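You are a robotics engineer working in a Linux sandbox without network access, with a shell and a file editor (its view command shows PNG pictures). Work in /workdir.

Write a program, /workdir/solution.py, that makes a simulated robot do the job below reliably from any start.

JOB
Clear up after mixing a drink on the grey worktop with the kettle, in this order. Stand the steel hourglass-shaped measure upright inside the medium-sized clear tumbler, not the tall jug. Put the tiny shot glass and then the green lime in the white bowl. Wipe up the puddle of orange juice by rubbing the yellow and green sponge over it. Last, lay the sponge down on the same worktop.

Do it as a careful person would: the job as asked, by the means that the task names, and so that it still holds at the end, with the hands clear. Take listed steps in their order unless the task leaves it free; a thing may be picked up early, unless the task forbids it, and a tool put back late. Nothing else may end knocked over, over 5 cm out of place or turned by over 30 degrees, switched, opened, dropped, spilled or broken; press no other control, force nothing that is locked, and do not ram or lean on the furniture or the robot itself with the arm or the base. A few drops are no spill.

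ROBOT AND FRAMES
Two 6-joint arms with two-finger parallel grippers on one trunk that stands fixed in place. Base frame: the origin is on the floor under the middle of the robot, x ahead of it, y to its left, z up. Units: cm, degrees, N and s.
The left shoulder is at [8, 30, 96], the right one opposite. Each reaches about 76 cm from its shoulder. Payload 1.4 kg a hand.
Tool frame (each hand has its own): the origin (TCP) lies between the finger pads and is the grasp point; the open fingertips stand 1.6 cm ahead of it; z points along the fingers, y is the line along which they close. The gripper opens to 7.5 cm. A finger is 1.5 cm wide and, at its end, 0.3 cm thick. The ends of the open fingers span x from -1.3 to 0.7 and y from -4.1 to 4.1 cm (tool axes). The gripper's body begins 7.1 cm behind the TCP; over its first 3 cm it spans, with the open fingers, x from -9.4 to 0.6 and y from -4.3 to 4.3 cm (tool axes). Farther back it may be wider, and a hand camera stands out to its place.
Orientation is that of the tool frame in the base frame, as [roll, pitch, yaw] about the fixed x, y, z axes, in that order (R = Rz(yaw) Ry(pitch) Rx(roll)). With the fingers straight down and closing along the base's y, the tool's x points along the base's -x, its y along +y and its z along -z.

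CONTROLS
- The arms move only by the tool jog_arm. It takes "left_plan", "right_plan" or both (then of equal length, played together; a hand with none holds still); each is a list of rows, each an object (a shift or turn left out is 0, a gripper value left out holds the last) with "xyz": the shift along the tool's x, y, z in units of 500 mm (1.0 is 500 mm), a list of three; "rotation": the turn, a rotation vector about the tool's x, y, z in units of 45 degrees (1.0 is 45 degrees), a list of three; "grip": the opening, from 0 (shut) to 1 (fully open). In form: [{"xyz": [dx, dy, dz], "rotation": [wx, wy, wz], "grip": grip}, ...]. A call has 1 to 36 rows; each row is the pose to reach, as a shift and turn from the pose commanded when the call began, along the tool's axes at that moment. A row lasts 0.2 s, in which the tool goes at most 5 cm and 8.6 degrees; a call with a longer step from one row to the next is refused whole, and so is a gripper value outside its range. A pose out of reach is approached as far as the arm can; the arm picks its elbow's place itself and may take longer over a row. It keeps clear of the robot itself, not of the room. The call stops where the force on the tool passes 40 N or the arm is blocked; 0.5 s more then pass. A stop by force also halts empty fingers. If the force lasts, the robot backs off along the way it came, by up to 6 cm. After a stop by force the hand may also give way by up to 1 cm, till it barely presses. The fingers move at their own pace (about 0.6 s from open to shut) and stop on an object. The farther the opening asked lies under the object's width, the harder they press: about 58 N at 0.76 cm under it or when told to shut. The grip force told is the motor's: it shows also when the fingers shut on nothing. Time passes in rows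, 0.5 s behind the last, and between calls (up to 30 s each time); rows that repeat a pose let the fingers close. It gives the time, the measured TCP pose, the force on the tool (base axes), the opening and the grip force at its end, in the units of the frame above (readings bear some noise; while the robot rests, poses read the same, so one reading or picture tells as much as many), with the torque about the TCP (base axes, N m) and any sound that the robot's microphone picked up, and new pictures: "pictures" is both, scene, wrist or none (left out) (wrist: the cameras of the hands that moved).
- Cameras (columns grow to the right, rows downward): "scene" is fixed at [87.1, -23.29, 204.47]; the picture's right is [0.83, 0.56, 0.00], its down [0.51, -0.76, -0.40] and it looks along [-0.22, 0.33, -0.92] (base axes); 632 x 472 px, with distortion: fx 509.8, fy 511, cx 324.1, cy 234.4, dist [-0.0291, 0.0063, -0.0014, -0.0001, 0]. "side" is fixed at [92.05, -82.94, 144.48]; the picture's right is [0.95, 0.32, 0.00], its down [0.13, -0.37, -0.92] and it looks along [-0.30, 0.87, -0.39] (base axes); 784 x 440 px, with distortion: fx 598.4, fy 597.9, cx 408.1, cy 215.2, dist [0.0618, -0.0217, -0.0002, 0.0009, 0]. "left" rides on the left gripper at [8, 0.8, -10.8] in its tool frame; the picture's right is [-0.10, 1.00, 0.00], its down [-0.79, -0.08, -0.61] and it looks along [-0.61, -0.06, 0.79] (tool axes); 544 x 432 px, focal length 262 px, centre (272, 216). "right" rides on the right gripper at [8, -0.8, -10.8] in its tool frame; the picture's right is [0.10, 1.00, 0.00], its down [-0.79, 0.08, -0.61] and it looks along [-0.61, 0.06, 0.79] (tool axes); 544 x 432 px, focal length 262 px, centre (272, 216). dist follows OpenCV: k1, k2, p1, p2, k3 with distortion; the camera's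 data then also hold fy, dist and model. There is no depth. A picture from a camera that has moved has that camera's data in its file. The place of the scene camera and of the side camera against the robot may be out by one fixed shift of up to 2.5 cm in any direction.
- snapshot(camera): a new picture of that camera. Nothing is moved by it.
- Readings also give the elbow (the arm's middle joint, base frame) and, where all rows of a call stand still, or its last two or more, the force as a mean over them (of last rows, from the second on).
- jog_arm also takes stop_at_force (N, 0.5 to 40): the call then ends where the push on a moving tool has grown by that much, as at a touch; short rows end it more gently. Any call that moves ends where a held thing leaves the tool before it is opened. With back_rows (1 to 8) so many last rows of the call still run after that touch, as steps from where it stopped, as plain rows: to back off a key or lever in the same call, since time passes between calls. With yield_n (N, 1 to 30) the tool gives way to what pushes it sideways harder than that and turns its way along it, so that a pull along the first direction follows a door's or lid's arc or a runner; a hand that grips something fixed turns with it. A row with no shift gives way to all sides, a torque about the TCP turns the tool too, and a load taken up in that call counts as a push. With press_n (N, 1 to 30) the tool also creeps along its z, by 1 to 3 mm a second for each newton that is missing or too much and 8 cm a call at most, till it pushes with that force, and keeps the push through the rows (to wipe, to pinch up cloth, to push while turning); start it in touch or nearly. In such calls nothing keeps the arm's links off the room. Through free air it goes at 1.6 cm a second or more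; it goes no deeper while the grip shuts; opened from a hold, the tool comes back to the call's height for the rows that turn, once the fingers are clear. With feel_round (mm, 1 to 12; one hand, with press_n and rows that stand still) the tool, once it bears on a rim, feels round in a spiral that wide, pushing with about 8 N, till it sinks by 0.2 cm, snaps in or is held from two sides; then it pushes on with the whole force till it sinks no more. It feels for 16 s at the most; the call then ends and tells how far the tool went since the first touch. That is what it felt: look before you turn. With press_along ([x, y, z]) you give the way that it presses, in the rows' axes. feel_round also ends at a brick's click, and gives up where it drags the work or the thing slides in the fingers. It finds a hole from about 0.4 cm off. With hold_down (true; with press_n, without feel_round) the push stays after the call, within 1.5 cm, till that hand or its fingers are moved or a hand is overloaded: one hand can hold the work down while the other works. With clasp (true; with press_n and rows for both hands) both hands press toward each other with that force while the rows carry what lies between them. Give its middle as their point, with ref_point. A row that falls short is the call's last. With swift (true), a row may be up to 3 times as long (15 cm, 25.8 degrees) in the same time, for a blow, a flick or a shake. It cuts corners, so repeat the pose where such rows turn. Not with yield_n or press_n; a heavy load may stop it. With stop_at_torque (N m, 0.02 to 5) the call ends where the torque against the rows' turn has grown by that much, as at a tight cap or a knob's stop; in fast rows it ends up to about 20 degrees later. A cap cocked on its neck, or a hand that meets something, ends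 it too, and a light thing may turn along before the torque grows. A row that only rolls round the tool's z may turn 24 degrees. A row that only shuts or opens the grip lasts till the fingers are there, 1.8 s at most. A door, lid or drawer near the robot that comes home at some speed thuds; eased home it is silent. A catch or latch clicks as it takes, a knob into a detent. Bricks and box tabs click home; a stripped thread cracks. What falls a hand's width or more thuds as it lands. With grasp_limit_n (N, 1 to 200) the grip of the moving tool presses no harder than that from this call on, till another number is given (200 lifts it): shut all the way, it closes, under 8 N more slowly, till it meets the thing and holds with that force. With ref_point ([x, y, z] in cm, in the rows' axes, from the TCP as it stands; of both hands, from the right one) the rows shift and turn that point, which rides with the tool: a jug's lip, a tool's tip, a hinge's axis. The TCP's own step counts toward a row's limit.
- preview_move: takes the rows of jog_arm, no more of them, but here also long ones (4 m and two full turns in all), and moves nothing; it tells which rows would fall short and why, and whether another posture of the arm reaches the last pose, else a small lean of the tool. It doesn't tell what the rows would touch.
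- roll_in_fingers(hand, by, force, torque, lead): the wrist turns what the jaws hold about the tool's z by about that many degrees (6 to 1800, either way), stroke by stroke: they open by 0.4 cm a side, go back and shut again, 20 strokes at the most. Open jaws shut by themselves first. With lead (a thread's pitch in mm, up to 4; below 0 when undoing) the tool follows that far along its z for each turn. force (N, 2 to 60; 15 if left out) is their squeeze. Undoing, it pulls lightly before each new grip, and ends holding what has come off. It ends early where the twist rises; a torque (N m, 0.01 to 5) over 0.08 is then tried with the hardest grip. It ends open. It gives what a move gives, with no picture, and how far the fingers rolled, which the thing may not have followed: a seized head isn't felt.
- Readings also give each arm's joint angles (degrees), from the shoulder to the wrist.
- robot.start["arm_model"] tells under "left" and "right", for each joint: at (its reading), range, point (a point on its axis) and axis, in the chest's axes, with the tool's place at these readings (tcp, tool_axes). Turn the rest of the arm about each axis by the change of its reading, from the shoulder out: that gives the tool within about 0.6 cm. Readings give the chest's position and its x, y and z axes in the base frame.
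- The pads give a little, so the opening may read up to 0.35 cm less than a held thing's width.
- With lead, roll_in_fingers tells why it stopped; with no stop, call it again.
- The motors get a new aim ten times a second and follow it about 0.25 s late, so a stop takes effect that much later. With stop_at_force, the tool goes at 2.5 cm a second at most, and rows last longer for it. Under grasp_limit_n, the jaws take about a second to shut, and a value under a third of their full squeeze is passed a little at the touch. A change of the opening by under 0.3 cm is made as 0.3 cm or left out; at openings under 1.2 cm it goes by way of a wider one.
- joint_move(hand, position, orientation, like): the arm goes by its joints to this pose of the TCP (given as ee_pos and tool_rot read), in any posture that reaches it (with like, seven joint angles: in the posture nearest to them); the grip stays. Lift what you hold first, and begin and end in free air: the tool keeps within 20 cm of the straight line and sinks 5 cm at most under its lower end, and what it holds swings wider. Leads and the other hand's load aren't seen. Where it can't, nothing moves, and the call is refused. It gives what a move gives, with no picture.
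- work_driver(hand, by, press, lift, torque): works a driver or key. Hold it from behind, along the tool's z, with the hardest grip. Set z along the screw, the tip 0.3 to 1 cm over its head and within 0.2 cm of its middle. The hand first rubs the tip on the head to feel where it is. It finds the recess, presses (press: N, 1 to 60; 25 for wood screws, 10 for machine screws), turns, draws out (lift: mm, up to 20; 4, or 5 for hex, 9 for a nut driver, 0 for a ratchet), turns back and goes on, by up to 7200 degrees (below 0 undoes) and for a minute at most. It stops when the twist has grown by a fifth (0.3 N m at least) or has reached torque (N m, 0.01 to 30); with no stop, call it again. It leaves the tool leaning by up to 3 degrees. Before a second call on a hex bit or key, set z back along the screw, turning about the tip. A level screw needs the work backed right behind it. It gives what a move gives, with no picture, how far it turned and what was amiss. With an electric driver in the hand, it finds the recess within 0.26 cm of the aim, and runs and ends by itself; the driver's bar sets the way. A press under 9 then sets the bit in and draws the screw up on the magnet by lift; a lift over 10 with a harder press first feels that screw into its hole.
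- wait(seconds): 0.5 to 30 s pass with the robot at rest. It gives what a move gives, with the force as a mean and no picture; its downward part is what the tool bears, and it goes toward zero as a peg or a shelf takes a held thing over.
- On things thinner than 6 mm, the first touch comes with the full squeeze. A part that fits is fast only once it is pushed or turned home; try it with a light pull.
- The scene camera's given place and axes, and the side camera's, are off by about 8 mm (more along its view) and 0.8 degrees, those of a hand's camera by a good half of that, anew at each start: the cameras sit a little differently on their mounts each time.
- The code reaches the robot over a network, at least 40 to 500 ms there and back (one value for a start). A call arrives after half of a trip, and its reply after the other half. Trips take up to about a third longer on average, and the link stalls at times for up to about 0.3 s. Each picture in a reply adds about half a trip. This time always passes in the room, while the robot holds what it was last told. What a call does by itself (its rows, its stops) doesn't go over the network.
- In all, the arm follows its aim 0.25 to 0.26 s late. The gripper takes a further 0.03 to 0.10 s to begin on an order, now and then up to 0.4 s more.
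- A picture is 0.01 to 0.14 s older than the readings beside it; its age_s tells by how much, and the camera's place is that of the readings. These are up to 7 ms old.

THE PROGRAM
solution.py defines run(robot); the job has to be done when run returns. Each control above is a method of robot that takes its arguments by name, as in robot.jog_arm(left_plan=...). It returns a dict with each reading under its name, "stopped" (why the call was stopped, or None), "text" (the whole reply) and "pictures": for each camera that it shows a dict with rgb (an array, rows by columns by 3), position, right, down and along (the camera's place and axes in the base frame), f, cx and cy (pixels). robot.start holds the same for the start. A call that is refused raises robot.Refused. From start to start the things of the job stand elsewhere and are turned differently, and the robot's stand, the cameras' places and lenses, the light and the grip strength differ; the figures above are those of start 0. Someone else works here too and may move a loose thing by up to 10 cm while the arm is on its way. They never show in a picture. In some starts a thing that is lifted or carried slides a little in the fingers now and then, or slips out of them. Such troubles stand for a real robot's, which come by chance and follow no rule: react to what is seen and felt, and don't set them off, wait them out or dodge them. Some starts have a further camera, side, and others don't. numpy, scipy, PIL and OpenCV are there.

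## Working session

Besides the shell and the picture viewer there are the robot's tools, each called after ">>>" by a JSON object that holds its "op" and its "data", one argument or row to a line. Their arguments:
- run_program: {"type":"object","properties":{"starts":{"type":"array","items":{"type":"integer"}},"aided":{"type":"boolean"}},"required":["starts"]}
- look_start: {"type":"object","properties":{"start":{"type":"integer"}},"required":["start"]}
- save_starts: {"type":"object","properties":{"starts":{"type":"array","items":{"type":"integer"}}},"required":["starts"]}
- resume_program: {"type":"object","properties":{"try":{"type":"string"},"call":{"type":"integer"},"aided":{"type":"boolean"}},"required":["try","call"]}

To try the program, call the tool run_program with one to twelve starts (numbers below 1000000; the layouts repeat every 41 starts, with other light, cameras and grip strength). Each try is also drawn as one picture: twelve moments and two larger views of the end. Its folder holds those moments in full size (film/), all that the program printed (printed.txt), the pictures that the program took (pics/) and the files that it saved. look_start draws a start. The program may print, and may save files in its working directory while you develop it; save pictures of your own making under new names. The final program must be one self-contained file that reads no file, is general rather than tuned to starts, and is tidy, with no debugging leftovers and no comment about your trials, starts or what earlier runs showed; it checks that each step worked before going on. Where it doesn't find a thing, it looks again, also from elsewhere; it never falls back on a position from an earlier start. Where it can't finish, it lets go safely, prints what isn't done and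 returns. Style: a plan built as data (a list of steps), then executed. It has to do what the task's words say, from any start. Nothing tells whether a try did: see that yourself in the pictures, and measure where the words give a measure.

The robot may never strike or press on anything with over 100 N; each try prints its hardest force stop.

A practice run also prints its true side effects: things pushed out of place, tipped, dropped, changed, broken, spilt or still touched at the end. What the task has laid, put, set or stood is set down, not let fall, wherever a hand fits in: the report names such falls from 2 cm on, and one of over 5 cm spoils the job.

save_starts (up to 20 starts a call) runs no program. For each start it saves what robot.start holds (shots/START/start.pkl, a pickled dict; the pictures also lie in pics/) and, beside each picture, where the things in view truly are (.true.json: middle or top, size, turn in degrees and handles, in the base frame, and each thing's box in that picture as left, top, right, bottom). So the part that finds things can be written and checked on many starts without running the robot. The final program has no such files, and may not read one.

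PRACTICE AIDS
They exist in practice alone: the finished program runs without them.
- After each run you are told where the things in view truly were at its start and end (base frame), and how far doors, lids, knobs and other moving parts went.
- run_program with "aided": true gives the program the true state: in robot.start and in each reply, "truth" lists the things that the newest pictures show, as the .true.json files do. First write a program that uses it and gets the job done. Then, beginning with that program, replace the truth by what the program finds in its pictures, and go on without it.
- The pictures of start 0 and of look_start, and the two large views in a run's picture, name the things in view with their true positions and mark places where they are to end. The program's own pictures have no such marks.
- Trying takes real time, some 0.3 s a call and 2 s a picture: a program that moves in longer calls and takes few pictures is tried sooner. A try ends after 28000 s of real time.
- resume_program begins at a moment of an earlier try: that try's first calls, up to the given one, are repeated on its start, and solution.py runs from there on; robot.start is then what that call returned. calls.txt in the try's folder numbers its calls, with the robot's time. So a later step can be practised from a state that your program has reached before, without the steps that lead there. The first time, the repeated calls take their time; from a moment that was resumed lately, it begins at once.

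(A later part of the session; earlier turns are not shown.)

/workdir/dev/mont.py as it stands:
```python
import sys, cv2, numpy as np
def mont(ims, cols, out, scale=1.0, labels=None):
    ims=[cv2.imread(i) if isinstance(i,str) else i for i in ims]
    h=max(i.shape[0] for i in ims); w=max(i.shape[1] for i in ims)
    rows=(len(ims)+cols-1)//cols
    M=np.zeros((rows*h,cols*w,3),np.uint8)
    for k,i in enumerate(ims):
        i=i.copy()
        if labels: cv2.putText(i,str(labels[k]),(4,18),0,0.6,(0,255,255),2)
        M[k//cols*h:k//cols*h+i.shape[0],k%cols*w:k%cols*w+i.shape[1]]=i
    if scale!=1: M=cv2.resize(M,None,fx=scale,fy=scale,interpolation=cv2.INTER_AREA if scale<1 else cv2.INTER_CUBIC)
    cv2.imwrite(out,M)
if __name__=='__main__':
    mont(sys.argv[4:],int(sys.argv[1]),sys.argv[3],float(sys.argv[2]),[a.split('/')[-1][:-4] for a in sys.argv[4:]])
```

```bash
cd /workdir/runs/006_start12; cat log.txt | cut -c1-190; ls ov | wc -l; python3 ../../dev/mont.py 5 0.7 ../../v/m.png $(ls ov/*.jpg | grep -v scene | tail -n +5)
```

```text
  1 t4 l to [27.6 30.0 111.5] L48 err [-0.1 -1.9 0.5] mm [-0.4 -0.1 0.2] F [0.5 -1.3 4.5] gap 7.51 
  2 t7 r to [27.6 -30.0 111.5] L48 err [-1.3 0.6 0.6] mm [-0.1 0.1 0.1] F [1.2 1.2 3.1] gap 7.48 
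  #1 scene FIND ['measure', 'tumbler', 'shot glass', 'bowl', 'lime', 'sponge', 'puddle', 'kettle', 'mug'] -> pud[47.4 -4.3 91.0] lim[42.9 9.5 91.0] spo[44.8 -20.4 91.0] bow[59.2 -13.1 91.0] 
  4 t13 l to [33.7 14.0 111.0] L33 err [1.6 1.9 0.9] mm [0.1 0.0 -0.3] F [-2.3 0.7 -3.2] gap 7.51 
  #2 left pud74 lim72 spo43 bow49 wor76 mea82 tum59 sho59  J[-0.5 0.7 0.2 0.7 0.5 -2.8] P[0.0 0.0 0.0 0.0 0.1 -0.0]
  6 t18 l to [37.2 1.9 111.0] L37 err [1.1 0.9 1.7] mm [-0.1 0.0 -0.1] F [-4.3 4.7 -4.9] gap 7.51 
  #3 left pud69 lim69 spo54 bow81 wor78 mea62 tum85 sho72  J[-0.7 0.5 0.3 1.0 0.2 -3.2] P[0.0 0.0 0.0 0.1 0.0 -0.0]
  8 t24 l to [27.6 30.0 111.5] L48 err [0.0 1.2 -3.4] mm [0.0 0.1 0.1] F [-0.2 -0.6 2.9] gap 7.51 
  9 t27 r to [32.0 -11.4 111.0] L36 err [1.1 1.1 -1.1] mm [0.1 0.1 -0.3] F [-1.8 -1.6 -3.2] gap 7.48 
  #4 right pud65 lim63 spo52 bow51 wor61 mea9 tum62 sho68  J[-2.0 2.9 0.6 6.0 -2.0 -1.7] P[0.2 -0.0 0.1 -0.0 0.6 0.1]
 11 t32 r to [34.3 1.0 111.0] L37 err [-1.5 -2.2 -1.1] mm [0.0 0.2 0.5] F [-1.7 -4.6 -4.5] gap 7.48 
  #5 right pud68 lim69 bow79 wor77 mea59 tum78 sho74  J[-3.1 2.2 0.6 7.2 -3.0 -3.2] P[0.1 -0.2 0.1 -0.1 0.2 0.5]
 13 t38 r to [27.6 -30.0 111.5] L48 err [-1.7 1.3 3.0] mm [-0.4 0.3 0.0] F [0.7 1.8 3.7] gap 7.48 
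== take measure 
 14 t42 l to [43.1 18.1 105.1] L40 err [-1.0 -1.4 -0.9] mm [-0.1 -0.0 0.0] F [-1.3 1.5 -1.2] gap 6.41 
  #6 left pud70 lim67 bow86 wor70 tum77 sho55 mea77  J[1.1 -0.5 1.0 1.5 0.3 -2.7] P[-0.1 0.0 0.0 -0.0 -0.1 -0.1]
  #7 scene pud73 lim76 spo74 bow82 wor81 tum89 sho79 
 16 t46 l to [44.2 17.9 101.9] L40 err [0.5 -1.2 -2.5] mm [0.2 0.0 0.3] F [-1.9 1.3 0.7] gap 6.41 
  #8 left lim64 bow88 wor62 tum78 sho60 mea73  J[1.1 -0.6 1.1 1.2 0.3 -2.8] P[-0.0 -0.0 0.0 -0.0 -0.1 -0.0]
  #9 scene pud73 lim76 spo74 bow82 wor81 tum89 sho79 
 18 t50 l to [45.1 17.7 98.8] L40 err [-0.2 -0.6 1.7] mm [0.1 -0.1 0.0] F [-0.8 -0.8 1.7] gap 6.41 
 19 grip 35 {'grip': 0.0} gaps 4.03 7.48 29.6 0.0 
 20 t55 l to [43.2 18.0 105.1] L39 err [-2.9 0.3 -2.5] mm [0.0 0.8 -0.2] F [-0.6 1.0 -2.9] gap 4.03 
  #10 left mea67 pud69 lim67 bow86 tum70 sho57  J[1.1 -0.6 1.1 1.3 0.3 -2.9] P[-0.0 0.1 0.0 0.0 0.1 -0.0] held [5.2 0.0 5.9][-37.6 0.1 -43.2]
  #11 scene pud73 lim76 spo74 bow83 wor82 tum88 sho79 
== set_down  
 22 t61 l to [54.4 18.6 109.4] L41 err [-0.0 2.1 -0.7] mm [0.1 -0.1 -0.1] F [-6.2 0.6 -5.9] gap 4.03 
  #12 left mea67 wor74 sho73 tum88  J[1.2 -0.5 1.0 1.4 0.2 -2.9] P[-0.2 -0.0 -0.1 -0.1 -0.0 -0.0] held [4.2 -0.1 6.9][-33.0 0.1 -46.8]
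  #13 scene pud73 lim76 spo74 bow83 wor82 sho80 
 24 t65 l to [52.5 19.1 109.8] L45 err [1.5 -0.3 -2.6] mm [0.1 0.6 -0.3] F [5.0 -0.3 3.3] gap 4.03 
 25 t66 l to [52.5 19.1 109.8] L45 err [1.1 0.0 -1.5] mm [0.2 0.1 -0.0] F [5.5 -1.5 4.7] gap 4.03 
  #14 left mea78 wor77 sho69 tum88  J[1.2 -0.4 1.1 1.3 0.2 -2.9] P[-0.2 -0.0 -0.1 -0.1 -0.3 0.2] held [4.3 -0.1 6.9][-33.3 0.1 -46.7]
  #15 scene pud74 lim76 spo74 bow83 wor82 sho80 tum93 
 27 t72 l to [53.7 18.8 103.7] L38 err [-1.3 0.2 6.4] mm [-0.2 -0.7 0.1] F [-7.1 0.9 -3.4] gap 4.03 
 28 t73 l to [53.7 18.8 103.7] L38 err [-0.9 0.1 2.2] mm [-0.1 -0.1 0.0] F [-4.9 0.7 -1.7] gap 4.03 
 29 t74 l to [53.7 18.8 103.7] L38 err [-0.4 0.1 2.0] mm [-0.1 -0.2 0.0] F [0.5 -0.1 1.1] gap 4.03 
 30 t75 l to [53.7 18.8 103.7] L37 err [0.1 -0.1 -2.0] mm [0.1 0.3 0.1] F [-3.5 1.2 -1.9] gap 4.03 
 31 t77 l to [53.7 18.8 103.7] L37 err [0.5 -0.8 -1.8] mm [0.1 0.3 0.1] F [-5.9 1.7 -3.4] gap 4.03 
  #16 left mea62 sho69 tum69  J[1.1 -0.4 1.1 1.4 0.0 -2.8] P[0.0 0.0 0.0 -0.3 0.3 -0.1] held [4.3 -0.1 6.8][-33.4 0.1 -46.6]
  #17 scene pud73 lim76 spo74 bow83 wor83 sho80 
 33 t81 l to [54.0 18.8 102.1] L36 err [0.5 0.0 -2.1] mm [-0.0 -0.1 0.1] F [-0.2 0.4 1.4] gap 4.03 
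 34 t82 l to [54.0 18.8 102.1] L36 err [0.4 0.0 -2.2] mm [-0.0 0.0 0.1] F [-1.9 0.9 -1.0] gap 4.03 
 35 t84 l to [54.0 18.8 102.1] L36 err [0.2 0.0 -2.3] mm [-0.0 0.0 0.1] F [-3.2 1.7 -3.1] gap 4.03 
 36 t85 l to [54.0 18.8 102.1] L35 err [-0.6 0.5 -1.7] mm [0.0 0.2 0.1] F [-4.6 1.6 -3.5] gap 4.03 
 37 t87 l to [54.0 18.8 100.6] L35 err [0.1 0.2 -0.6] mm [0.1 0.5 0.1] F [5.6 -1.1 1.4] gap 4.03 
 38 grip  {'grip': 0.6666666666666666} gaps 5.02 7.48 0.0 0.1 
 39 t91 l to [52.4 19.2 107.0] L36 err [0.4 0.2 6.0] mm [-0.1 -0.7 0.0] F [-9.7 2.9 -5.6] gap 5.02 
  #18 left bow89 wor70 mea69 tum84 sho69  J[1.2 -0.2 0.8 1.3 0.1 -2.8] P[-0.1 -0.0 -0.0 0.1 -0.3 0.4]
  #19 scene pud73 lim76 spo74 bow83 wor83 sho79 
== take shot glass 
 41 t98 l to [27.6 30.0 111.5] L48 err [-1.6 -1.8 4.0] mm [0.1 -0.3 -0.8] F [1.4 0.1 2.9] gap 5.02 
 42 t102 r to [58.6 0.3 101.4] L49 err [2.5 -7.3 -9.6] mm [-0.3 0.6 -0.5] F [-7.8 -4.6 -4.5] gap 6.79 
  #20 right wor64 mea38 tum59 sho78  J[-2.7 1.9 0.7 7.8 -2.2 -2.0] P[-0.2 0.1 0.1 -0.1 0.5 -0.3]
  #21 scene pud72 lim76 spo72 bow82 wor83 mea88 tum91 
 44 t106 r to [59.3 0.8 98.5] L51 err [1.5 1.9 8.6] mm [0.3 -0.7 0.0] F [-3.2 -0.2 0.4] gap 6.79 
 45 t108 r to [59.3 0.8 98.5] L49 err [1.4 -0.4 -8.7] mm [-0.3 0.6 -0.0] F [2.5 2.5 1.9] gap 6.79 
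 46 t109 r to [59.3 0.8 98.5] L49 err [0.7 -1.2 -4.6] mm [-0.2 0.5 -0.1] F [-3.8 -1.8 -3.3] gap 6.79 
 47 t110 r to [59.3 0.8 98.5] L50 err [1.7 -0.1 -2.8] mm [0.0 0.2 0.1] F [6.7 4.7 2.8] gap 6.79 
  #22 right mea39 tum54 sho69  J[-2.4 1.9 0.7 7.9 -2.1 -1.8] P[-0.1 0.2 -0.0 -0.1 0.1 -0.0]
  #23 scene pud71 lim76 spo72 bow82 wor84 mea88 tum91 
 49 t114 r to [60.2 1.4 95.5] L51 err [-0.0 -0.3 13.2] mm [0.5 -1.0 0.1] F [-4.1 -1.4 0.3] gap 6.79 
 50 t116 r to [60.2 1.4 95.5] L50 err [0.6 0.0 3.2] mm [0.2 -0.2 0.2] F [-2.1 -0.6 0.2] gap 6.79 
 51 t117 r to [60.2 1.4 95.5] L50 err [0.6 0.3 -0.1] mm [-0.1 -0.2 -0.1] F [-2.3 -1.7 0.6] gap 6.79 
 52 grip 35 {'grip': 0.0} gaps 5.02 4.58 0.0 30.5 
 53 t122 r to [58.4 0.0 101.4] L48 err [-2.4 -1.3 -10.2] mm [-0.8 1.4 -0.2] F [2.0 3.1 -2.2] gap 4.61 
  #24 right sho82 wor60 mea37 tum40  J[-2.6 1.8 0.8 8.1 -2.3 -1.9] P[-0.2 -0.3 0.1 0.1 0.3 0.3] held [4.3 0.0 3.4][-45.0 -0.2 -35.5]
  #25 scene pud72 lim76 spo73 bow81 wor84 mea88 tum91 
== set_down  
 55 t128 r to [56.9 -15.3 105.2] L52 err [-0.6 0.3 3.0] mm [-0.1 -0.1 0.3] F [6.4 2.5 3.3] gap 4.61 
  #26 right sho61 wor80 bow73  J[-2.3 1.9 0.5 8.2 -2.4 -1.8] P[0.1 0.3 0.0 0.0 0.0 0.1] held [4.0 0.1 4.0][-41.5 -0.2 -39.5]
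  #27 scene pud73 lim76 wor84 mea89 tum91 bow89 
 57 t132 r to [56.6 -15.4 105.5] L47 err [-2.0 0.6 0.6] mm [0.1 -0.4 -0.0] F [-5.4 -0.9 -3.6] gap 4.61 
 58 t133 r to [56.6 -15.4 105.5] L46 err [0.2 0.2 0.0] mm [-0.0 0.1 -0.1] F [-6.1 -1.2 -3.8] gap 4.61 
  #28 right sho77 wor72 bow77  J[-2.1 1.9 0.4 8.2 -2.5 -1.8] P[0.0 0.2 0.1 -0.1 -0.0 0.0] held [4.5 0.1 3.9][-46.2 -0.2 -33.9]
  #29 scene pud73 lim76 wor83 mea89 tum91 bow88 
 60 t138 r to [56.3 -15.5 100.6] L54 err [2.1 -0.5 0.6] mm [-0.2 0.2 -0.2] F [0.6 0.4 0.5] gap 4.61 
 61 t139 r to [56.3 -15.5 100.6] L53 err [0.3 -0.9 -6.1] mm [-0.3 0.6 -0.2] F [6.2 3.1 1.1] gap 4.61 
 62 t140 r to [56.3 -15.5 100.6] L53 err [0.0 -0.6 -6.0] mm [-0.3 0.6 -0.2] F [1.7 1.2 -1.1] gap 4.61 
 63 t142 r to [56.3 -15.5 100.6] L53 err [-1.3 -0.8 -3.7] mm [-0.2 0.3 0.1] F [5.2 2.7 0.7] gap 4.61 
 64 t143 r to [56.3 -15.5 100.6] L53 err [-1.3 -0.8 -3.5] mm [-0.2 0.3 0.1] F [2.0 1.4 -1.5] gap 4.61 
  #30 right sho75 bow69  J[-2.1 2.2 -0.0 8.4 -2.5 -1.8] P[0.3 0.1 -0.1 -0.1 0.3 -0.0] held [4.5 0.0 3.9][-46.2 -0.2 -33.9]
  #31 scene pud73 lim76 wor83 mea89 tum91 bow85 
 66 t146 r to [56.2 -15.5 99.3] L55 err [-0.7 0.3 10.9] mm [0.2 -0.9 0.2] F [4.7 1.4 1.3] gap 4.61 
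 67 t148 r to [56.2 -15.5 99.3] L55 err [-0.5 -0.1 6.5] mm [0.4 -1.0 -0.1] F [0.2 0.3 -0.3] gap 4.61 
 68 t149 r to [56.2 -15.5 99.3] L55 err [-1.6 -1.4 5.0] mm [0.4 -0.8 -0.2] F [-2.6 -0.6 0.7] gap 4.61 
 69 t150 r to [56.2 -15.5 99.3] L54 err [-1.5 -0.3 -0.2] mm [0.1 0.2 -0.1] F [-4.9 -1.1 -1.7] gap 4.61 
 70 t152 r to [56.2 -15.5 98.0] L53 err [3.1 1.2 -1.6] mm [0.0 0.3 -0.0] F [0.1 0.5 1.5] gap 4.61 
 71 grip  {'grip': 0.72} gaps 5.02 5.42 0.1 0.1 
 72 t156 r to [54.2 -15.9 103.7] L54 err [6.5 2.2 -1.2] mm [0.0 -0.2 0.1] F [0.2 -0.3 -1.8] gap 5.42 
  #32 right bow74 wor75  J[-2.2 2.3 -0.2 8.4 -2.5 -1.8] P[0.2 -0.1 0.0 0.1 0.1 -0.1]
  #33 scene pud73 lim76 bow81 wor83 mea89 tum91 sho74 
== take lime 
 74 t163 r to [38.6 7.7 100.3] L35 err [0.4 1.4 4.5] mm [1.0 -0.3 -0.0] F [-0.4 -1.6 -0.1] gap 6.9 
  #34 right pud55 bow80 wor71 tum59 lim60  J[-2.7 1.9 0.3 8.5 -2.4 -2.0] P[0.3 -0.3 0.1 -0.1 -0.0 0.3]
  #35 scene pud73 spo74 bow82 wor84 mea89 tum91 sho85 
 76 t167 r to [39.1 7.6 97.0] L30 err [0.4 0.8 -1.6] mm [0.2 -0.2 -0.0] F [-0.4 0.1 0.5] gap 6.9 
  #36 right pud64 bow81 wor65 lim60  J[-2.8 1.7 0.4 8.5 -2.4 -2.2] P[0.1 -0.1 0.1 -0.1 -0.0 0.4]
  #37 scene pud73 spo74 bow82 wor84 mea89 tum91 sho85 
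 78 t171 r to [39.7 7.6 93.6] L24 err [-1.6 -2.6 -4.8] mm [-0.8 0.6 -0.1] F [-5.2 -8.5 -3.5] gap 6.9 
 79 t172 r to [39.7 7.6 93.6] L25 err [1.7 1.9 -0.9] mm [0.0 -0.0 0.1] F [-0.7 -0.4 -0.4] gap 6.9 
 80 t173 r to [39.7 7.6 93.6] L24 err [-0.2 -0.7 -7.4] mm [-0.8 0.6 0.2] F [3.3 6.3 2.3] gap 6.9 
 81 t175 r to [39.7 7.6 93.6] L25 err [-0.4 -0.1 -3.6] mm [-0.2 0.4 0.2] F [3.6 6.8 1.8] gap 6.9 
 82 grip 25 {'grip': 0.0} gaps 5.02 4.18 0.0 22.7 
 83 t179 r to [38.4 7.6 100.4] L35 err [-2.0 -2.2 6.9] mm [0.4 0.0 -0.3] F [2.1 2.4 -1.0] gap 4.18 
  #38 right lim63 pud63 bow83 mea40 tum60  J[-3.0 1.7 0.4 8.5 -2.5 -2.3] P[0.2 -0.1 0.0 0.1 0.3 0.1] held [1.0 -0.0 2.1][-22.8 -0.2 -52.6]
  #39 scene pud73 spo74 bow82 wor84 mea89 tum91 sho85 
== set_down  
 85 t186 r to [52.1 -16.3 102.6] L23 err [-3.4 -1.8 -5.3] mm [-0.5 0.7 -0.3] F [-3.1 -0.8 -4.7] gap 4.18 
  #40 right lim53 pud54 bow69  J[-2.9 1.7 0.7 8.7 -2.6 -2.3] P[-0.3 0.1 -0.2 -0.0 0.0 0.2] held [0.9 -0.0 2.2][-22.1 -0.2 -52.9]
  #41 scene pud73 wor84 mea89 tum91 bow80 
 87 t191 r to [51.7 -15.5 103.0] L34 err [4.6 0.2 9.3] mm [0.6 -1.2 0.0] F [8.4 3.0 4.6] gap 4.18 
 88 t193 r to [51.7 -15.5 103.0] L32 err [-0.8 -0.5 -2.7] mm [-0.3 0.3 -0.0] F [2.4 0.3 -0.1] gap 4.18 
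 89 t194 r to [51.7 -15.5 103.0] L33 err [-0.9 -0.1 -0.2] mm [-0.2 0.0 0.0] F [-0.7 -1.2 -3.2] gap 4.18 
  #42 right lim56 bow74  J[-2.7 1.6 0.6 8.6 -2.6 -2.3] P[0.0 0.1 0.0 0.1 -0.1 0.0] held [0.9 -0.0 2.2][-21.5 -0.2 -53.1]
  #43 scene pud73 wor84 mea89 tum91 bow88 
 91 t198 r to [52.0 -15.6 97.8] L25 err [0.0 2.3 7.3] mm [0.3 -0.9 -0.0] F [-6.1 -0.6 -2.9] gap 4.18 
 92 t200 r to [52.0 -15.6 97.8] L24 err [0.1 0.6 3.7] mm [0.3 -0.0 -0.1] F [-2.7 -0.3 -1.5] gap 4.18 
 93 t201 r to [52.0 -15.6 97.8] L24 err [-0.6 0.3 0.7] mm [0.2 0.3 -0.1] F [-0.3 0.9 0.4] gap 4.18 
  #44 right lim39 pud60 bow74  J[-2.5 1.5 0.6 8.6 -2.7 -2.4] P[-0.1 0.2 0.1 -0.1 -0.1 0.1] held [0.9 -0.0 2.2][-21.5 -0.2 -53.1]
  #45 scene pud73 wor84 mea89 tum91 bow86 
 95 t205 r to [52.0 -15.6 96.4] L22 err [-1.1 -0.4 -1.8] mm [-0.2 -0.0 0.1] F [-7.9 -3.1 -3.7] gap 4.18 
 96 t206 r to [52.0 -15.6 96.4] L22 err [0.6 -0.0 -1.3] mm [-0.2 -0.1 0.1] F [-6.6 -2.6 -3.0] gap 4.18 
 97 t208 r to [52.0 -15.6 95.1] L23 err [3.6 1.4 -1.4] mm [0.1 -0.5 -0.1] F [6.6 3.9 2.3] gap 4.18 
 98 grip  {'grip': 0.74} gaps 5.02 5.57 0.0 0.0 
 99 t213 r to [51.2 -15.4 101.8] L23 err [3.0 -0.7 1.7] mm [0.3 -0.7 0.1] F [-7.0 -3.6 -4.5] gap 5.57 
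  #46 right lim36 bow68  J[-2.5 1.7 0.6 8.8 -2.6 -2.5] P[-0.4 -0.2 -0.2 0.0 -0.3 -0.1]
  #47 scene pud74 bow75 wor84 mea89 tum91 
== wipe sponge 
== take sponge 
101 t221 r to [40.3 -23.4 100.1] L20 err [-0.3 0.1 -1.8] mm [-0.2 0.6 0.0] F [2.0 0.8 0.6] gap 7.48 
  #48 right pud71 bow75 spo33  J[-2.4 2.0 -0.1 8.8 -2.6 -2.5] P[0.3 0.2 0.1 -0.3 0.0 -0.2]
  #49 scene pud73 bow79 wor83 mea89 tum91 sho6 
  #50 scene FIND ['shot glass'] -> sho[57.7 -15.5 92.1] 
!! TROUBLE the sponge is not where it was
50
```

View /workdir/v/m.png

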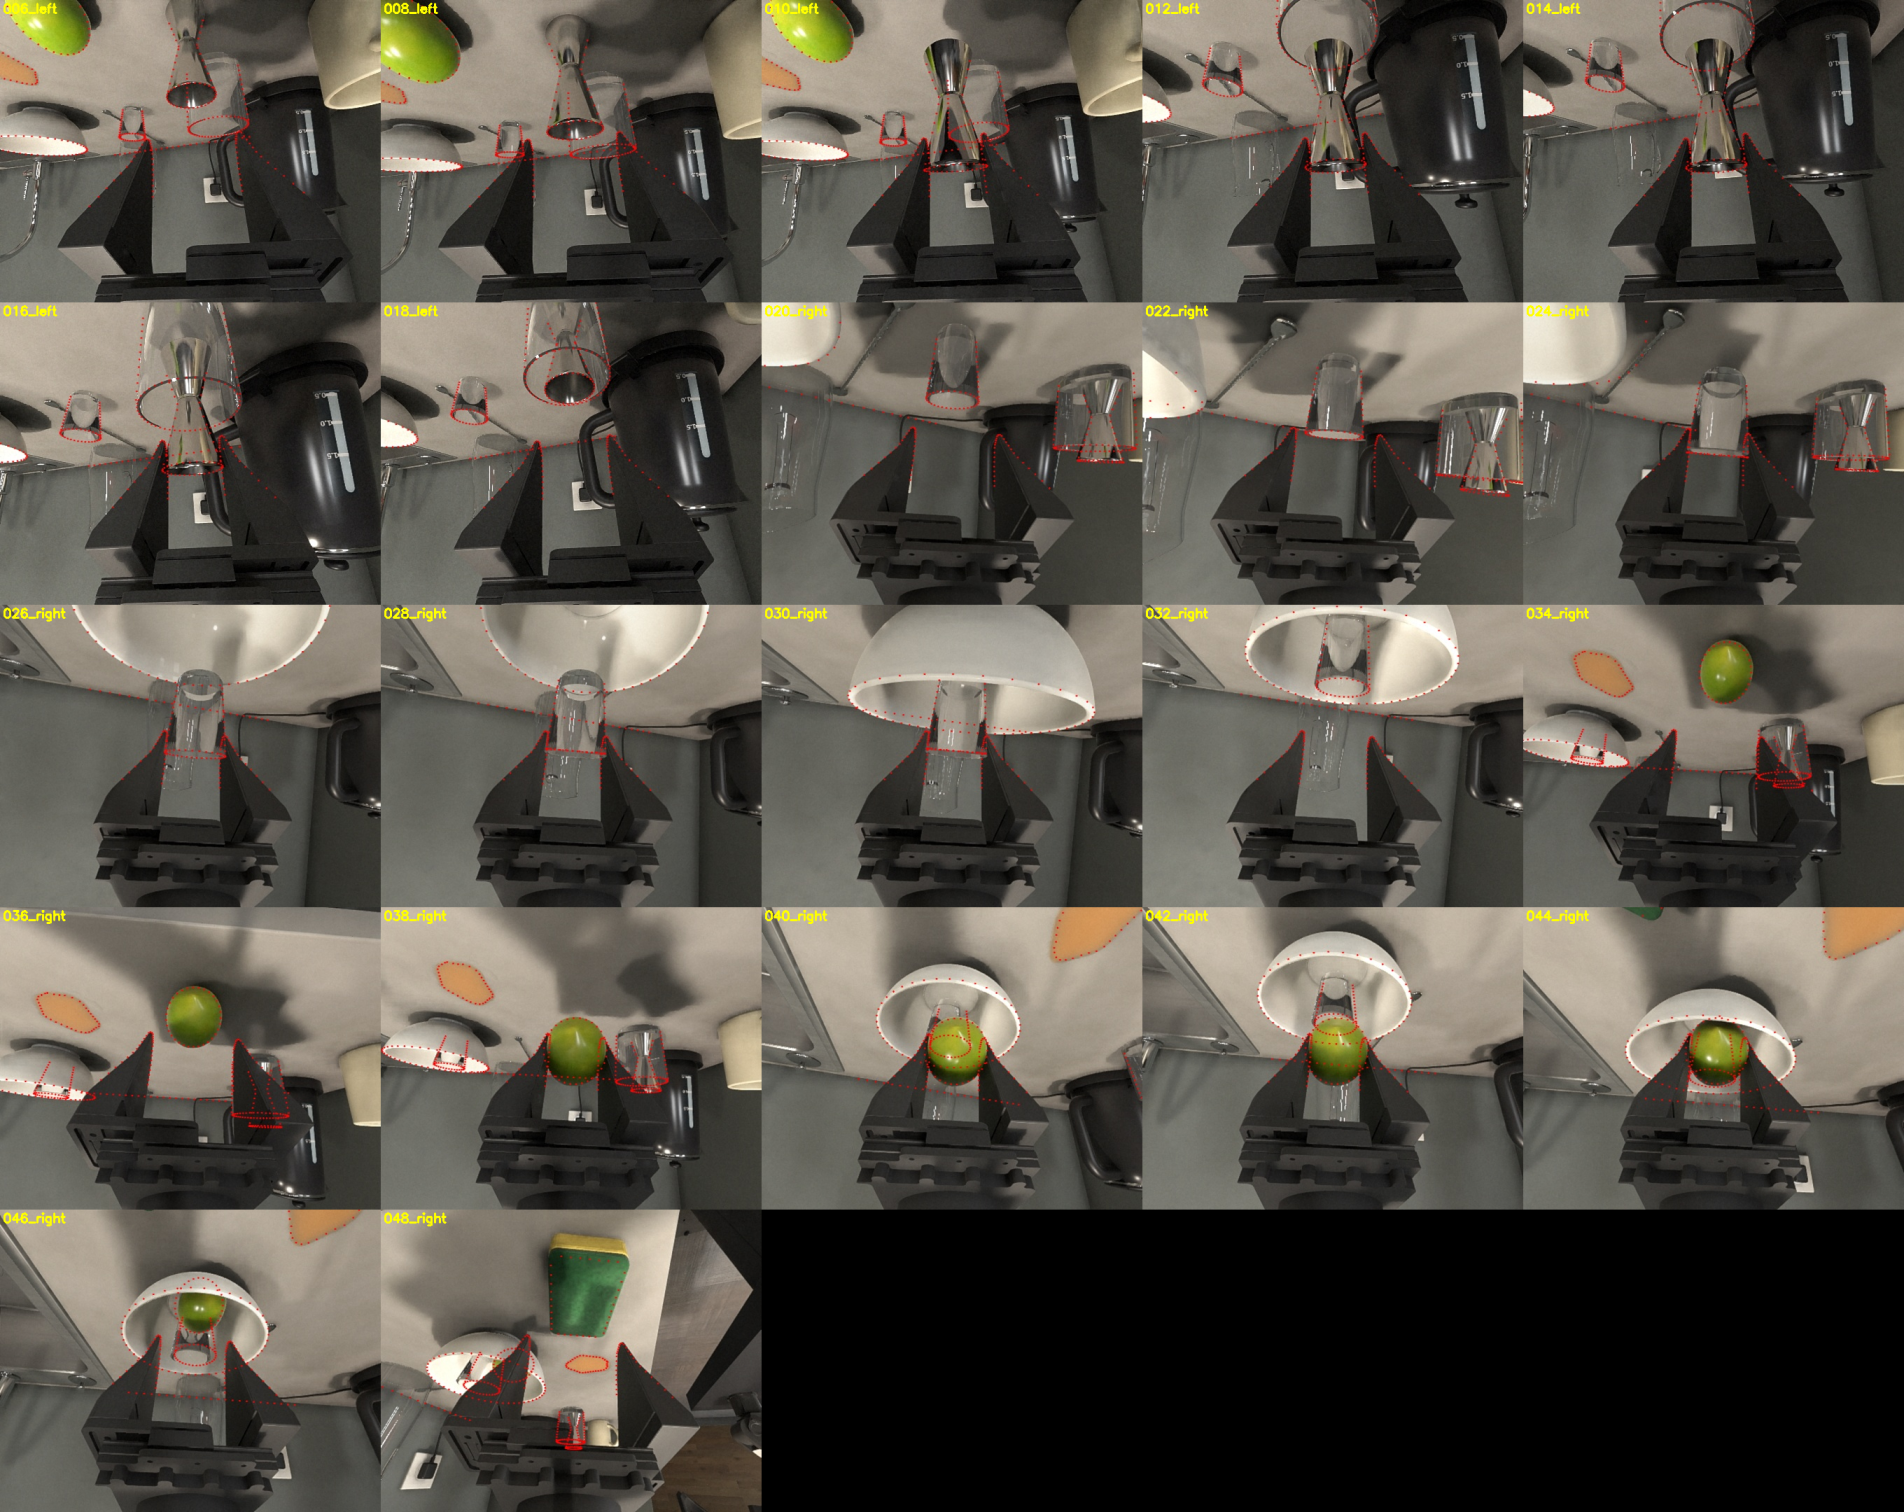

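```bash
cd /workdir && ls -la . src dev runs && wc -l src/* && cat build.sh && cat src/a_base.py
```

```text
.:
total 120
drwxr-xr-x  9 agent agent  4096 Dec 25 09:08 .
drwxr-xr-x 22 root  root   4096 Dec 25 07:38 ..
-rwxr-xr-x  1 agent agent   189 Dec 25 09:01 build.sh
drwxr-xr-x  2 agent agent  4096 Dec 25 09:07 dev
drwxr-xr-x  2 agent agent  4096 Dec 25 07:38 pics
drwxr-xr-x  8 agent agent  4096 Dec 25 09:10 runs
drwxr-xr-x 41 agent agent  4096 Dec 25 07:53 shots
-rw-r--r--  1 agent agent 78275 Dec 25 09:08 solution.py
drwxr-xr-x  2 agent agent  4096 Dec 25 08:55 src
drwxr-xr-x  3 agent agent  4096 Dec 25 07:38 start0
drwxr-xr-x  2 agent agent  4096 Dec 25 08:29 v

dev:
total 17816
drwxr-xr-x 2 agent agent     4096 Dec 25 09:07 .
drwxr-xr-x 9 agent agent     4096 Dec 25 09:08 ..
-rw-r--r-- 1 agent agent      813 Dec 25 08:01 an1.py
-rw-r--r-- 1 agent agent 18122998 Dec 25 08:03 an2.pkl
-rw-r--r-- 1 agent agent     2736 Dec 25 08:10 an2.py
-rw-r--r-- 1 agent agent      806 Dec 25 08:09 an3.py
-rw-r--r-- 1 agent agent     1306 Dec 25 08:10 an4.py
-rw-r--r-- 1 agent agent      894 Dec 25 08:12 an5.py
-rw-r--r-- 1 agent agent     1048 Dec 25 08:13 an6.py
-rw-r--r-- 1 agent agent     3393 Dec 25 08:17 an7.py
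-rw-r--r-- 1 agent agent     1198 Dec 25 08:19 an8.py
-rw-r--r-- 1 agent agent     1329 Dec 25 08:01 cam.py
-rw-r--r-- 1 agent agent     1247 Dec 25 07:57 exp1.py
-rw-r--r-- 1 agent agent     1758 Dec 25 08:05 exp2.py
-rw-r--r-- 1 agent agent     2901 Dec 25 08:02 fit0.py
-rw-r--r-- 1 agent agent     2450 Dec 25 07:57 kin.py
-rw-r--r-- 1 agent agent      578 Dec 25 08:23 lib.py
-rw-r--r-- 1 agent agent      768 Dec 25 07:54 mont.py
-rw-r--r-- 1 agent agent     1894 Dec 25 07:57 mot0.py
-rw-r--r-- 1 agent agent      620 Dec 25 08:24 t2.py
-rw-r--r-- 1 agent agent     1143 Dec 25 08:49 t_fric.py
-rw-r--r-- 1 agent agent     1110 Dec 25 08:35 t_meas.py
-rw-r--r-- 1 agent agent     1132 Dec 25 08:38 t_meas2.py
-rw-r--r-- 1 agent agent      619 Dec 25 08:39 t_meas3.py
-rw-r--r-- 1 agent agent      941 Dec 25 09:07 t_park.py
-rw-r--r-- 1 agent agent     2189 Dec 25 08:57 t_plan.py
-rw-r--r-- 1 agent agent     1053 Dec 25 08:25 t_scene.py
-rw-r--r-- 1 agent agent     1858 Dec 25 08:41 t_wrist.py
-rw-r--r-- 1 agent agent      404 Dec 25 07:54 truth.py
-rw-r--r-- 1 agent agent     3887 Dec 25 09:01 z_debug.py

runs:
total 32
drwxr-xr-x 8 agent agent 4096 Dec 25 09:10 .
drwxr-xr-x 9 agent agent 4096 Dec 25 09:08 ..
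drwxr-xr-x 4 agent agent 4096 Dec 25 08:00 003_start2
drwxr-xr-x 4 agent agent 4096 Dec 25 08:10 004_start25
drwxr-xr-x 4 agent agent 4096 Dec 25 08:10 004_start3
drwxr-xr-x 4 agent agent 4096 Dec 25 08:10 004_start7
drwxr-xr-x 5 agent agent 4096 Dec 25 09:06 005_start12
drwxr-xr-x 5 agent agent 4096 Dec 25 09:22 006_start12

src:
total 96
drwxr-xr-x 2 agent agent  4096 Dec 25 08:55 .
drwxr-xr-x 9 agent agent  4096 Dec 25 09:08 ..
-rw-r--r-- 1 agent agent  7765 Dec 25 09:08 a_base.py
-rw-r--r-- 1 agent agent 12481 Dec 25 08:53 b_pictures.py
-rw-r--r-- 1 agent agent  7630 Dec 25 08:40 c_overhead.py
-rw-r--r-- 1 agent agent 14017 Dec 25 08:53 d_world.py
-rw-r--r-- 1 agent agent  4638 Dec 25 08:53 e_eyes.py
-rw-r--r-- 1 agent agent 11704 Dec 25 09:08 f_planner.py
-rw-r--r-- 1 agent agent  4415 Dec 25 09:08 g_arm.py
-rw-r--r-- 1 agent agent 11738 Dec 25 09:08 h_job.py
  168 src/a_base.py
  261 src/b_pictures.py
  137 src/c_overhead.py
  263 src/d_world.py
   98 src/e_eyes.py
  220 src/f_planner.py
   98 src/g_arm.py
  239 src/h_job.py
 1484 total
#!/bin/bash
cd /workdir; cat src/[a-y]_*.py > solution.py; [ "$1" = final ] || cat dev/z_debug.py >> solution.py; python3 -m py_compile solution.py && rm -rf __pycache__; wc -l solution.py
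"""Clear up after mixing a drink.

The overhead camera finds the things. One filter fuses their outlines in the overhead and hand
pictures, and so learns the places of the things, the errors of the camera mounts and the errors of
the joint readings together. Every grasp and every set-down is chosen among many hand attitudes by
reach and clearance, aimed with a close look, and checked afterwards. Units: cm, degrees, N.
"""
import copy
from dataclasses import dataclass
from functools import lru_cache

import cv2
import numpy as np
from scipy.spatial.transform import Rotation

# ------------------------------------------------------------------------------------------ shapes

TOP = 91.0                                   # height of the worktop
WORKTOP = (59.6, 74.9)                       # its depth, and its width from the wall to the sink
PROFILES = {                                 # round things: (height, radius) from foot to rim
    "measure": [(0, 1.85), (3.7, 0.8), (8.8, 2.1)],
    "tumbler": [(0, 3.55), (8.8, 3.95)],
    "shot glass": [(0, 1.75), (6.0, 2.35)],
    "bowl": [(0, 3.4), (0.7, 3.5), (2, 5.3), (3, 6.15), (4, 6.8), (5, 7.15), (6.8, 7.45)],
    "mug": [(0, 3.9), (9.5, 3.95)],
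    "kettle": [(0, 8.95), (2.3, 8.95), (2.4, 7.9), (21.3, 5.9)],
}
HOLLOWS = {                                  # inner walls, from the floor to the rim
    "tumbler": [(1.5, 3.35), (8.8, 3.7)],
    "bowl": [(1.1, 3.1), (2, 4.6), (3, 5.6), (4, 6.35), (5, 6.8), (6.8, 7.1)],
}
SWITCH = -60.0                               # where the kettle's switch is, from its handle
BOXES = {                                    # other parts: (yaw, middle, half sizes)
    "kettle": [(0, (9.6, 0, 12.5), (3.6, 1.3, 7.5)), (SWITCH, (10.2, 0, 3.6), (2.2, 1.4, 1.2))],
    "mug": [(0, (5.6, 0, 5.2), (2.1, 0.8, 3.3))],
    "sponge": [(0, (0, 0, 1.6), (4.5, 3.0, 1.6))],
}
LIME = np.array([2.85, 2.37, 2.37])          # half axes
SPONGE = np.array([4.5, 3.0, 1.6])           # half sizes
GAP = 7.5                                    # the gripper's full opening
FINGER_EDGE = np.array([                     # a finger's outline in the hand camera; y from its pad
    [0.95, 1.84, -4.79], [0.69, 0.70, -1.30], [0.59, 0.27, 1.55], [0.51, 0, 1.50],
    [-0.55, 0.03, 1.51], [-1.62, 0.01, 0.27], [-2.96, 0.09, -1.24]])
HANDS = ("left", "right")
UP = np.array([0.0, 0.0, 1.0])


class Trouble(Exception):
    """Something is not as the step expected; the step may be tried anew."""


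def unit(v):
    v = np.asarray(v, float)
    return v / (np.linalg.norm(v, axis=-1, keepdims=True) + 1e-12)


def turn(vector):
    """Rotation matrix of a rotation vector."""
    return Rotation.from_rotvec(vector, degrees=True).as_matrix()


def turn_of(matrix):
    """Rotation vector of a rotation matrix."""
    return Rotation.from_matrix(matrix).as_rotvec(degrees=True)


def apply(matrices, vectors):
    return np.einsum("...ij,...j->...i", matrices, vectors)


def attitude(heading, lean, roll=0.0):
    """Tool axes with the fingers leaning from straight down toward a heading."""
    angles = np.stack(np.broadcast_arrays(heading, 180.0 - np.asarray(lean), roll), -1)
    return Rotation.from_euler("ZYZ", angles, degrees=True).as_matrix()


def compass(angle):
    a = np.radians(angle)
    return np.stack([np.cos(a), np.sin(a), np.zeros_like(a)], -1)


def bearing(v):
    return np.degrees(np.arctan2(v[..., 1], v[..., 0]))


def round_angles(count):
    return np.linspace(0, 360, count, endpoint=False)


def grid(*axes):
    return np.stack(np.meshgrid(*axes, indexing="ij"), -1).reshape(-1, len(axes))


def tool_pose(reply, hand):
    axes = Rotation.from_euler("xyz", reply[hand + "_tool_rot"], degrees=True).as_matrix()
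    return np.array(reply[hand + "_ee_pos"], float), axes


# -------------------------------------------------------------------------------------- kinematics

class Kinematics:
    """One arm: a turret, three parallel hinges, a sideways wrist hinge and a roll."""

    def __init__(self, start, hand):
        model, used = start["arm_model"][hand], [0, 1, 3, 4, 5, 6]
        chest = np.array(start["chest position"])
        self.points = points = np.array(model["point"])[used] + chest
        self.axes = axes = unit(np.array(model["axis"])[used])
        self.at = np.array(model["at"])[used]
        self.range = np.array(model["range"])[used]
        self.tcp = np.array(model["tcp"]) + chest
        self.tool = Rotation.from_matrix(np.array(model["tool_axes"]).T).as_matrix()
        self.side = -np.sign(axes[0, 2])
        self.foot = points[0] * [1, 1, 0] + points[1, 2] * UP
        self.offset = np.linalg.norm(points[1] - self.foot)
        wrist = points[5] + axes[5] * ((points[4] - points[5]) @ axes[5])
        links = np.diff([points[1], points[2], points[3], wrist], axis=0)
        self.upper, self.fore, self.palm = np.linalg.norm(links, axis=1)
        self.wrist = self.tool.T @ (wrist - self.tcp)
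        self.bend = self.at[2] - np.degrees(np.arccos(unit(links[0]) @ unit(links[1])))

    def forward(self, joints):
        """The tool's place and axes. Takes arrays of postures too."""
        place, axes = self.tcp, self.tool
        for k in reversed(range(6)):
            rotation = turn(self.axes[k] * (joints[..., k, None] - self.at[k]))
            place, axes = self.points[k] + apply(rotation, place - self.points[k]), rotation @ axes
        return place, axes

    def inverse(self, place, axes):
        """Joint angles, and the reach (cm) that is left over. Takes arrays of poses too."""
        wrist = place + axes @ self.wrist - self.foot
        swing = bearing(wrist)
        out, across, fingers = compass(swing), compass(swing + 90), axes[..., :, 2]
        pitch = np.arctan2((fingers * out).sum(-1), fingers[..., 2]) % (2 * np.pi)
        r = (wrist * out).sum(-1) - self.offset - self.palm * np.sin(pitch)
        h = wrist[..., 2] - self.palm * np.cos(pitch)
        span = np.hypot(r, h)
        cosine = (span ** 2 - self.upper ** 2 - self.fore ** 2) / (2 * self.upper * self.fore)
        elbow = np.arccos(np.clip(cosine, -1, 1))
        shoulder = np.arctan2(r, h) - np.arctan2(self.fore * np.sin(elbow),
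                                                 self.upper + self.fore * np.cos(elbow))
        elbow = elbow + np.radians(self.bend)
        sideways = np.pi / 2 + self.side * np.arcsin(np.clip((fingers * across).sum(-1), -1, 1))
        level = out * np.cos(pitch)[..., None] - UP * np.sin(pitch)[..., None]
        roll = -self.side * np.arctan2((np.cross(level, axes[..., :, 0]) * fingers).sum(-1),
                                       (level * axes[..., :, 0]).sum(-1))
        joints = np.stack([np.radians(-self.side * swing), shoulder, elbow,
                           pitch - shoulder - elbow, sideways, roll], -1)
        return np.degrees(joints), self.upper + self.fore - span

    def spare(self, place, axes, errors):
        """Room left to the limits of reach and of the joints (4 degrees count as 1 cm)."""
        joints, reach = self.inverse(place, axes)
        low, high = self.range[:, 0] + np.maximum(errors, 0), self.range[:, 1] + np.minimum(errors, 0)
        return np.minimum(reach, np.minimum(joints - low, high - joints).min(-1) / 4)

    def skeleton(self, joints):
        """Shoulder, elbow, end of the forearm and wrist."""
        out = compass(-self.side * joints[..., 0])
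        pitches = np.radians(np.cumsum(joints[..., 1:4], -1) - [0, self.bend, 0])
        points = [self.foot + self.offset * out]
        for k, length in enumerate((self.upper, self.fore, self.palm)):
            pitch = pitches[..., k, None]
            points.append(points[-1] + length * (out * np.sin(pitch) + UP * np.cos(pitch)))
        return np.stack(points, -2)
```

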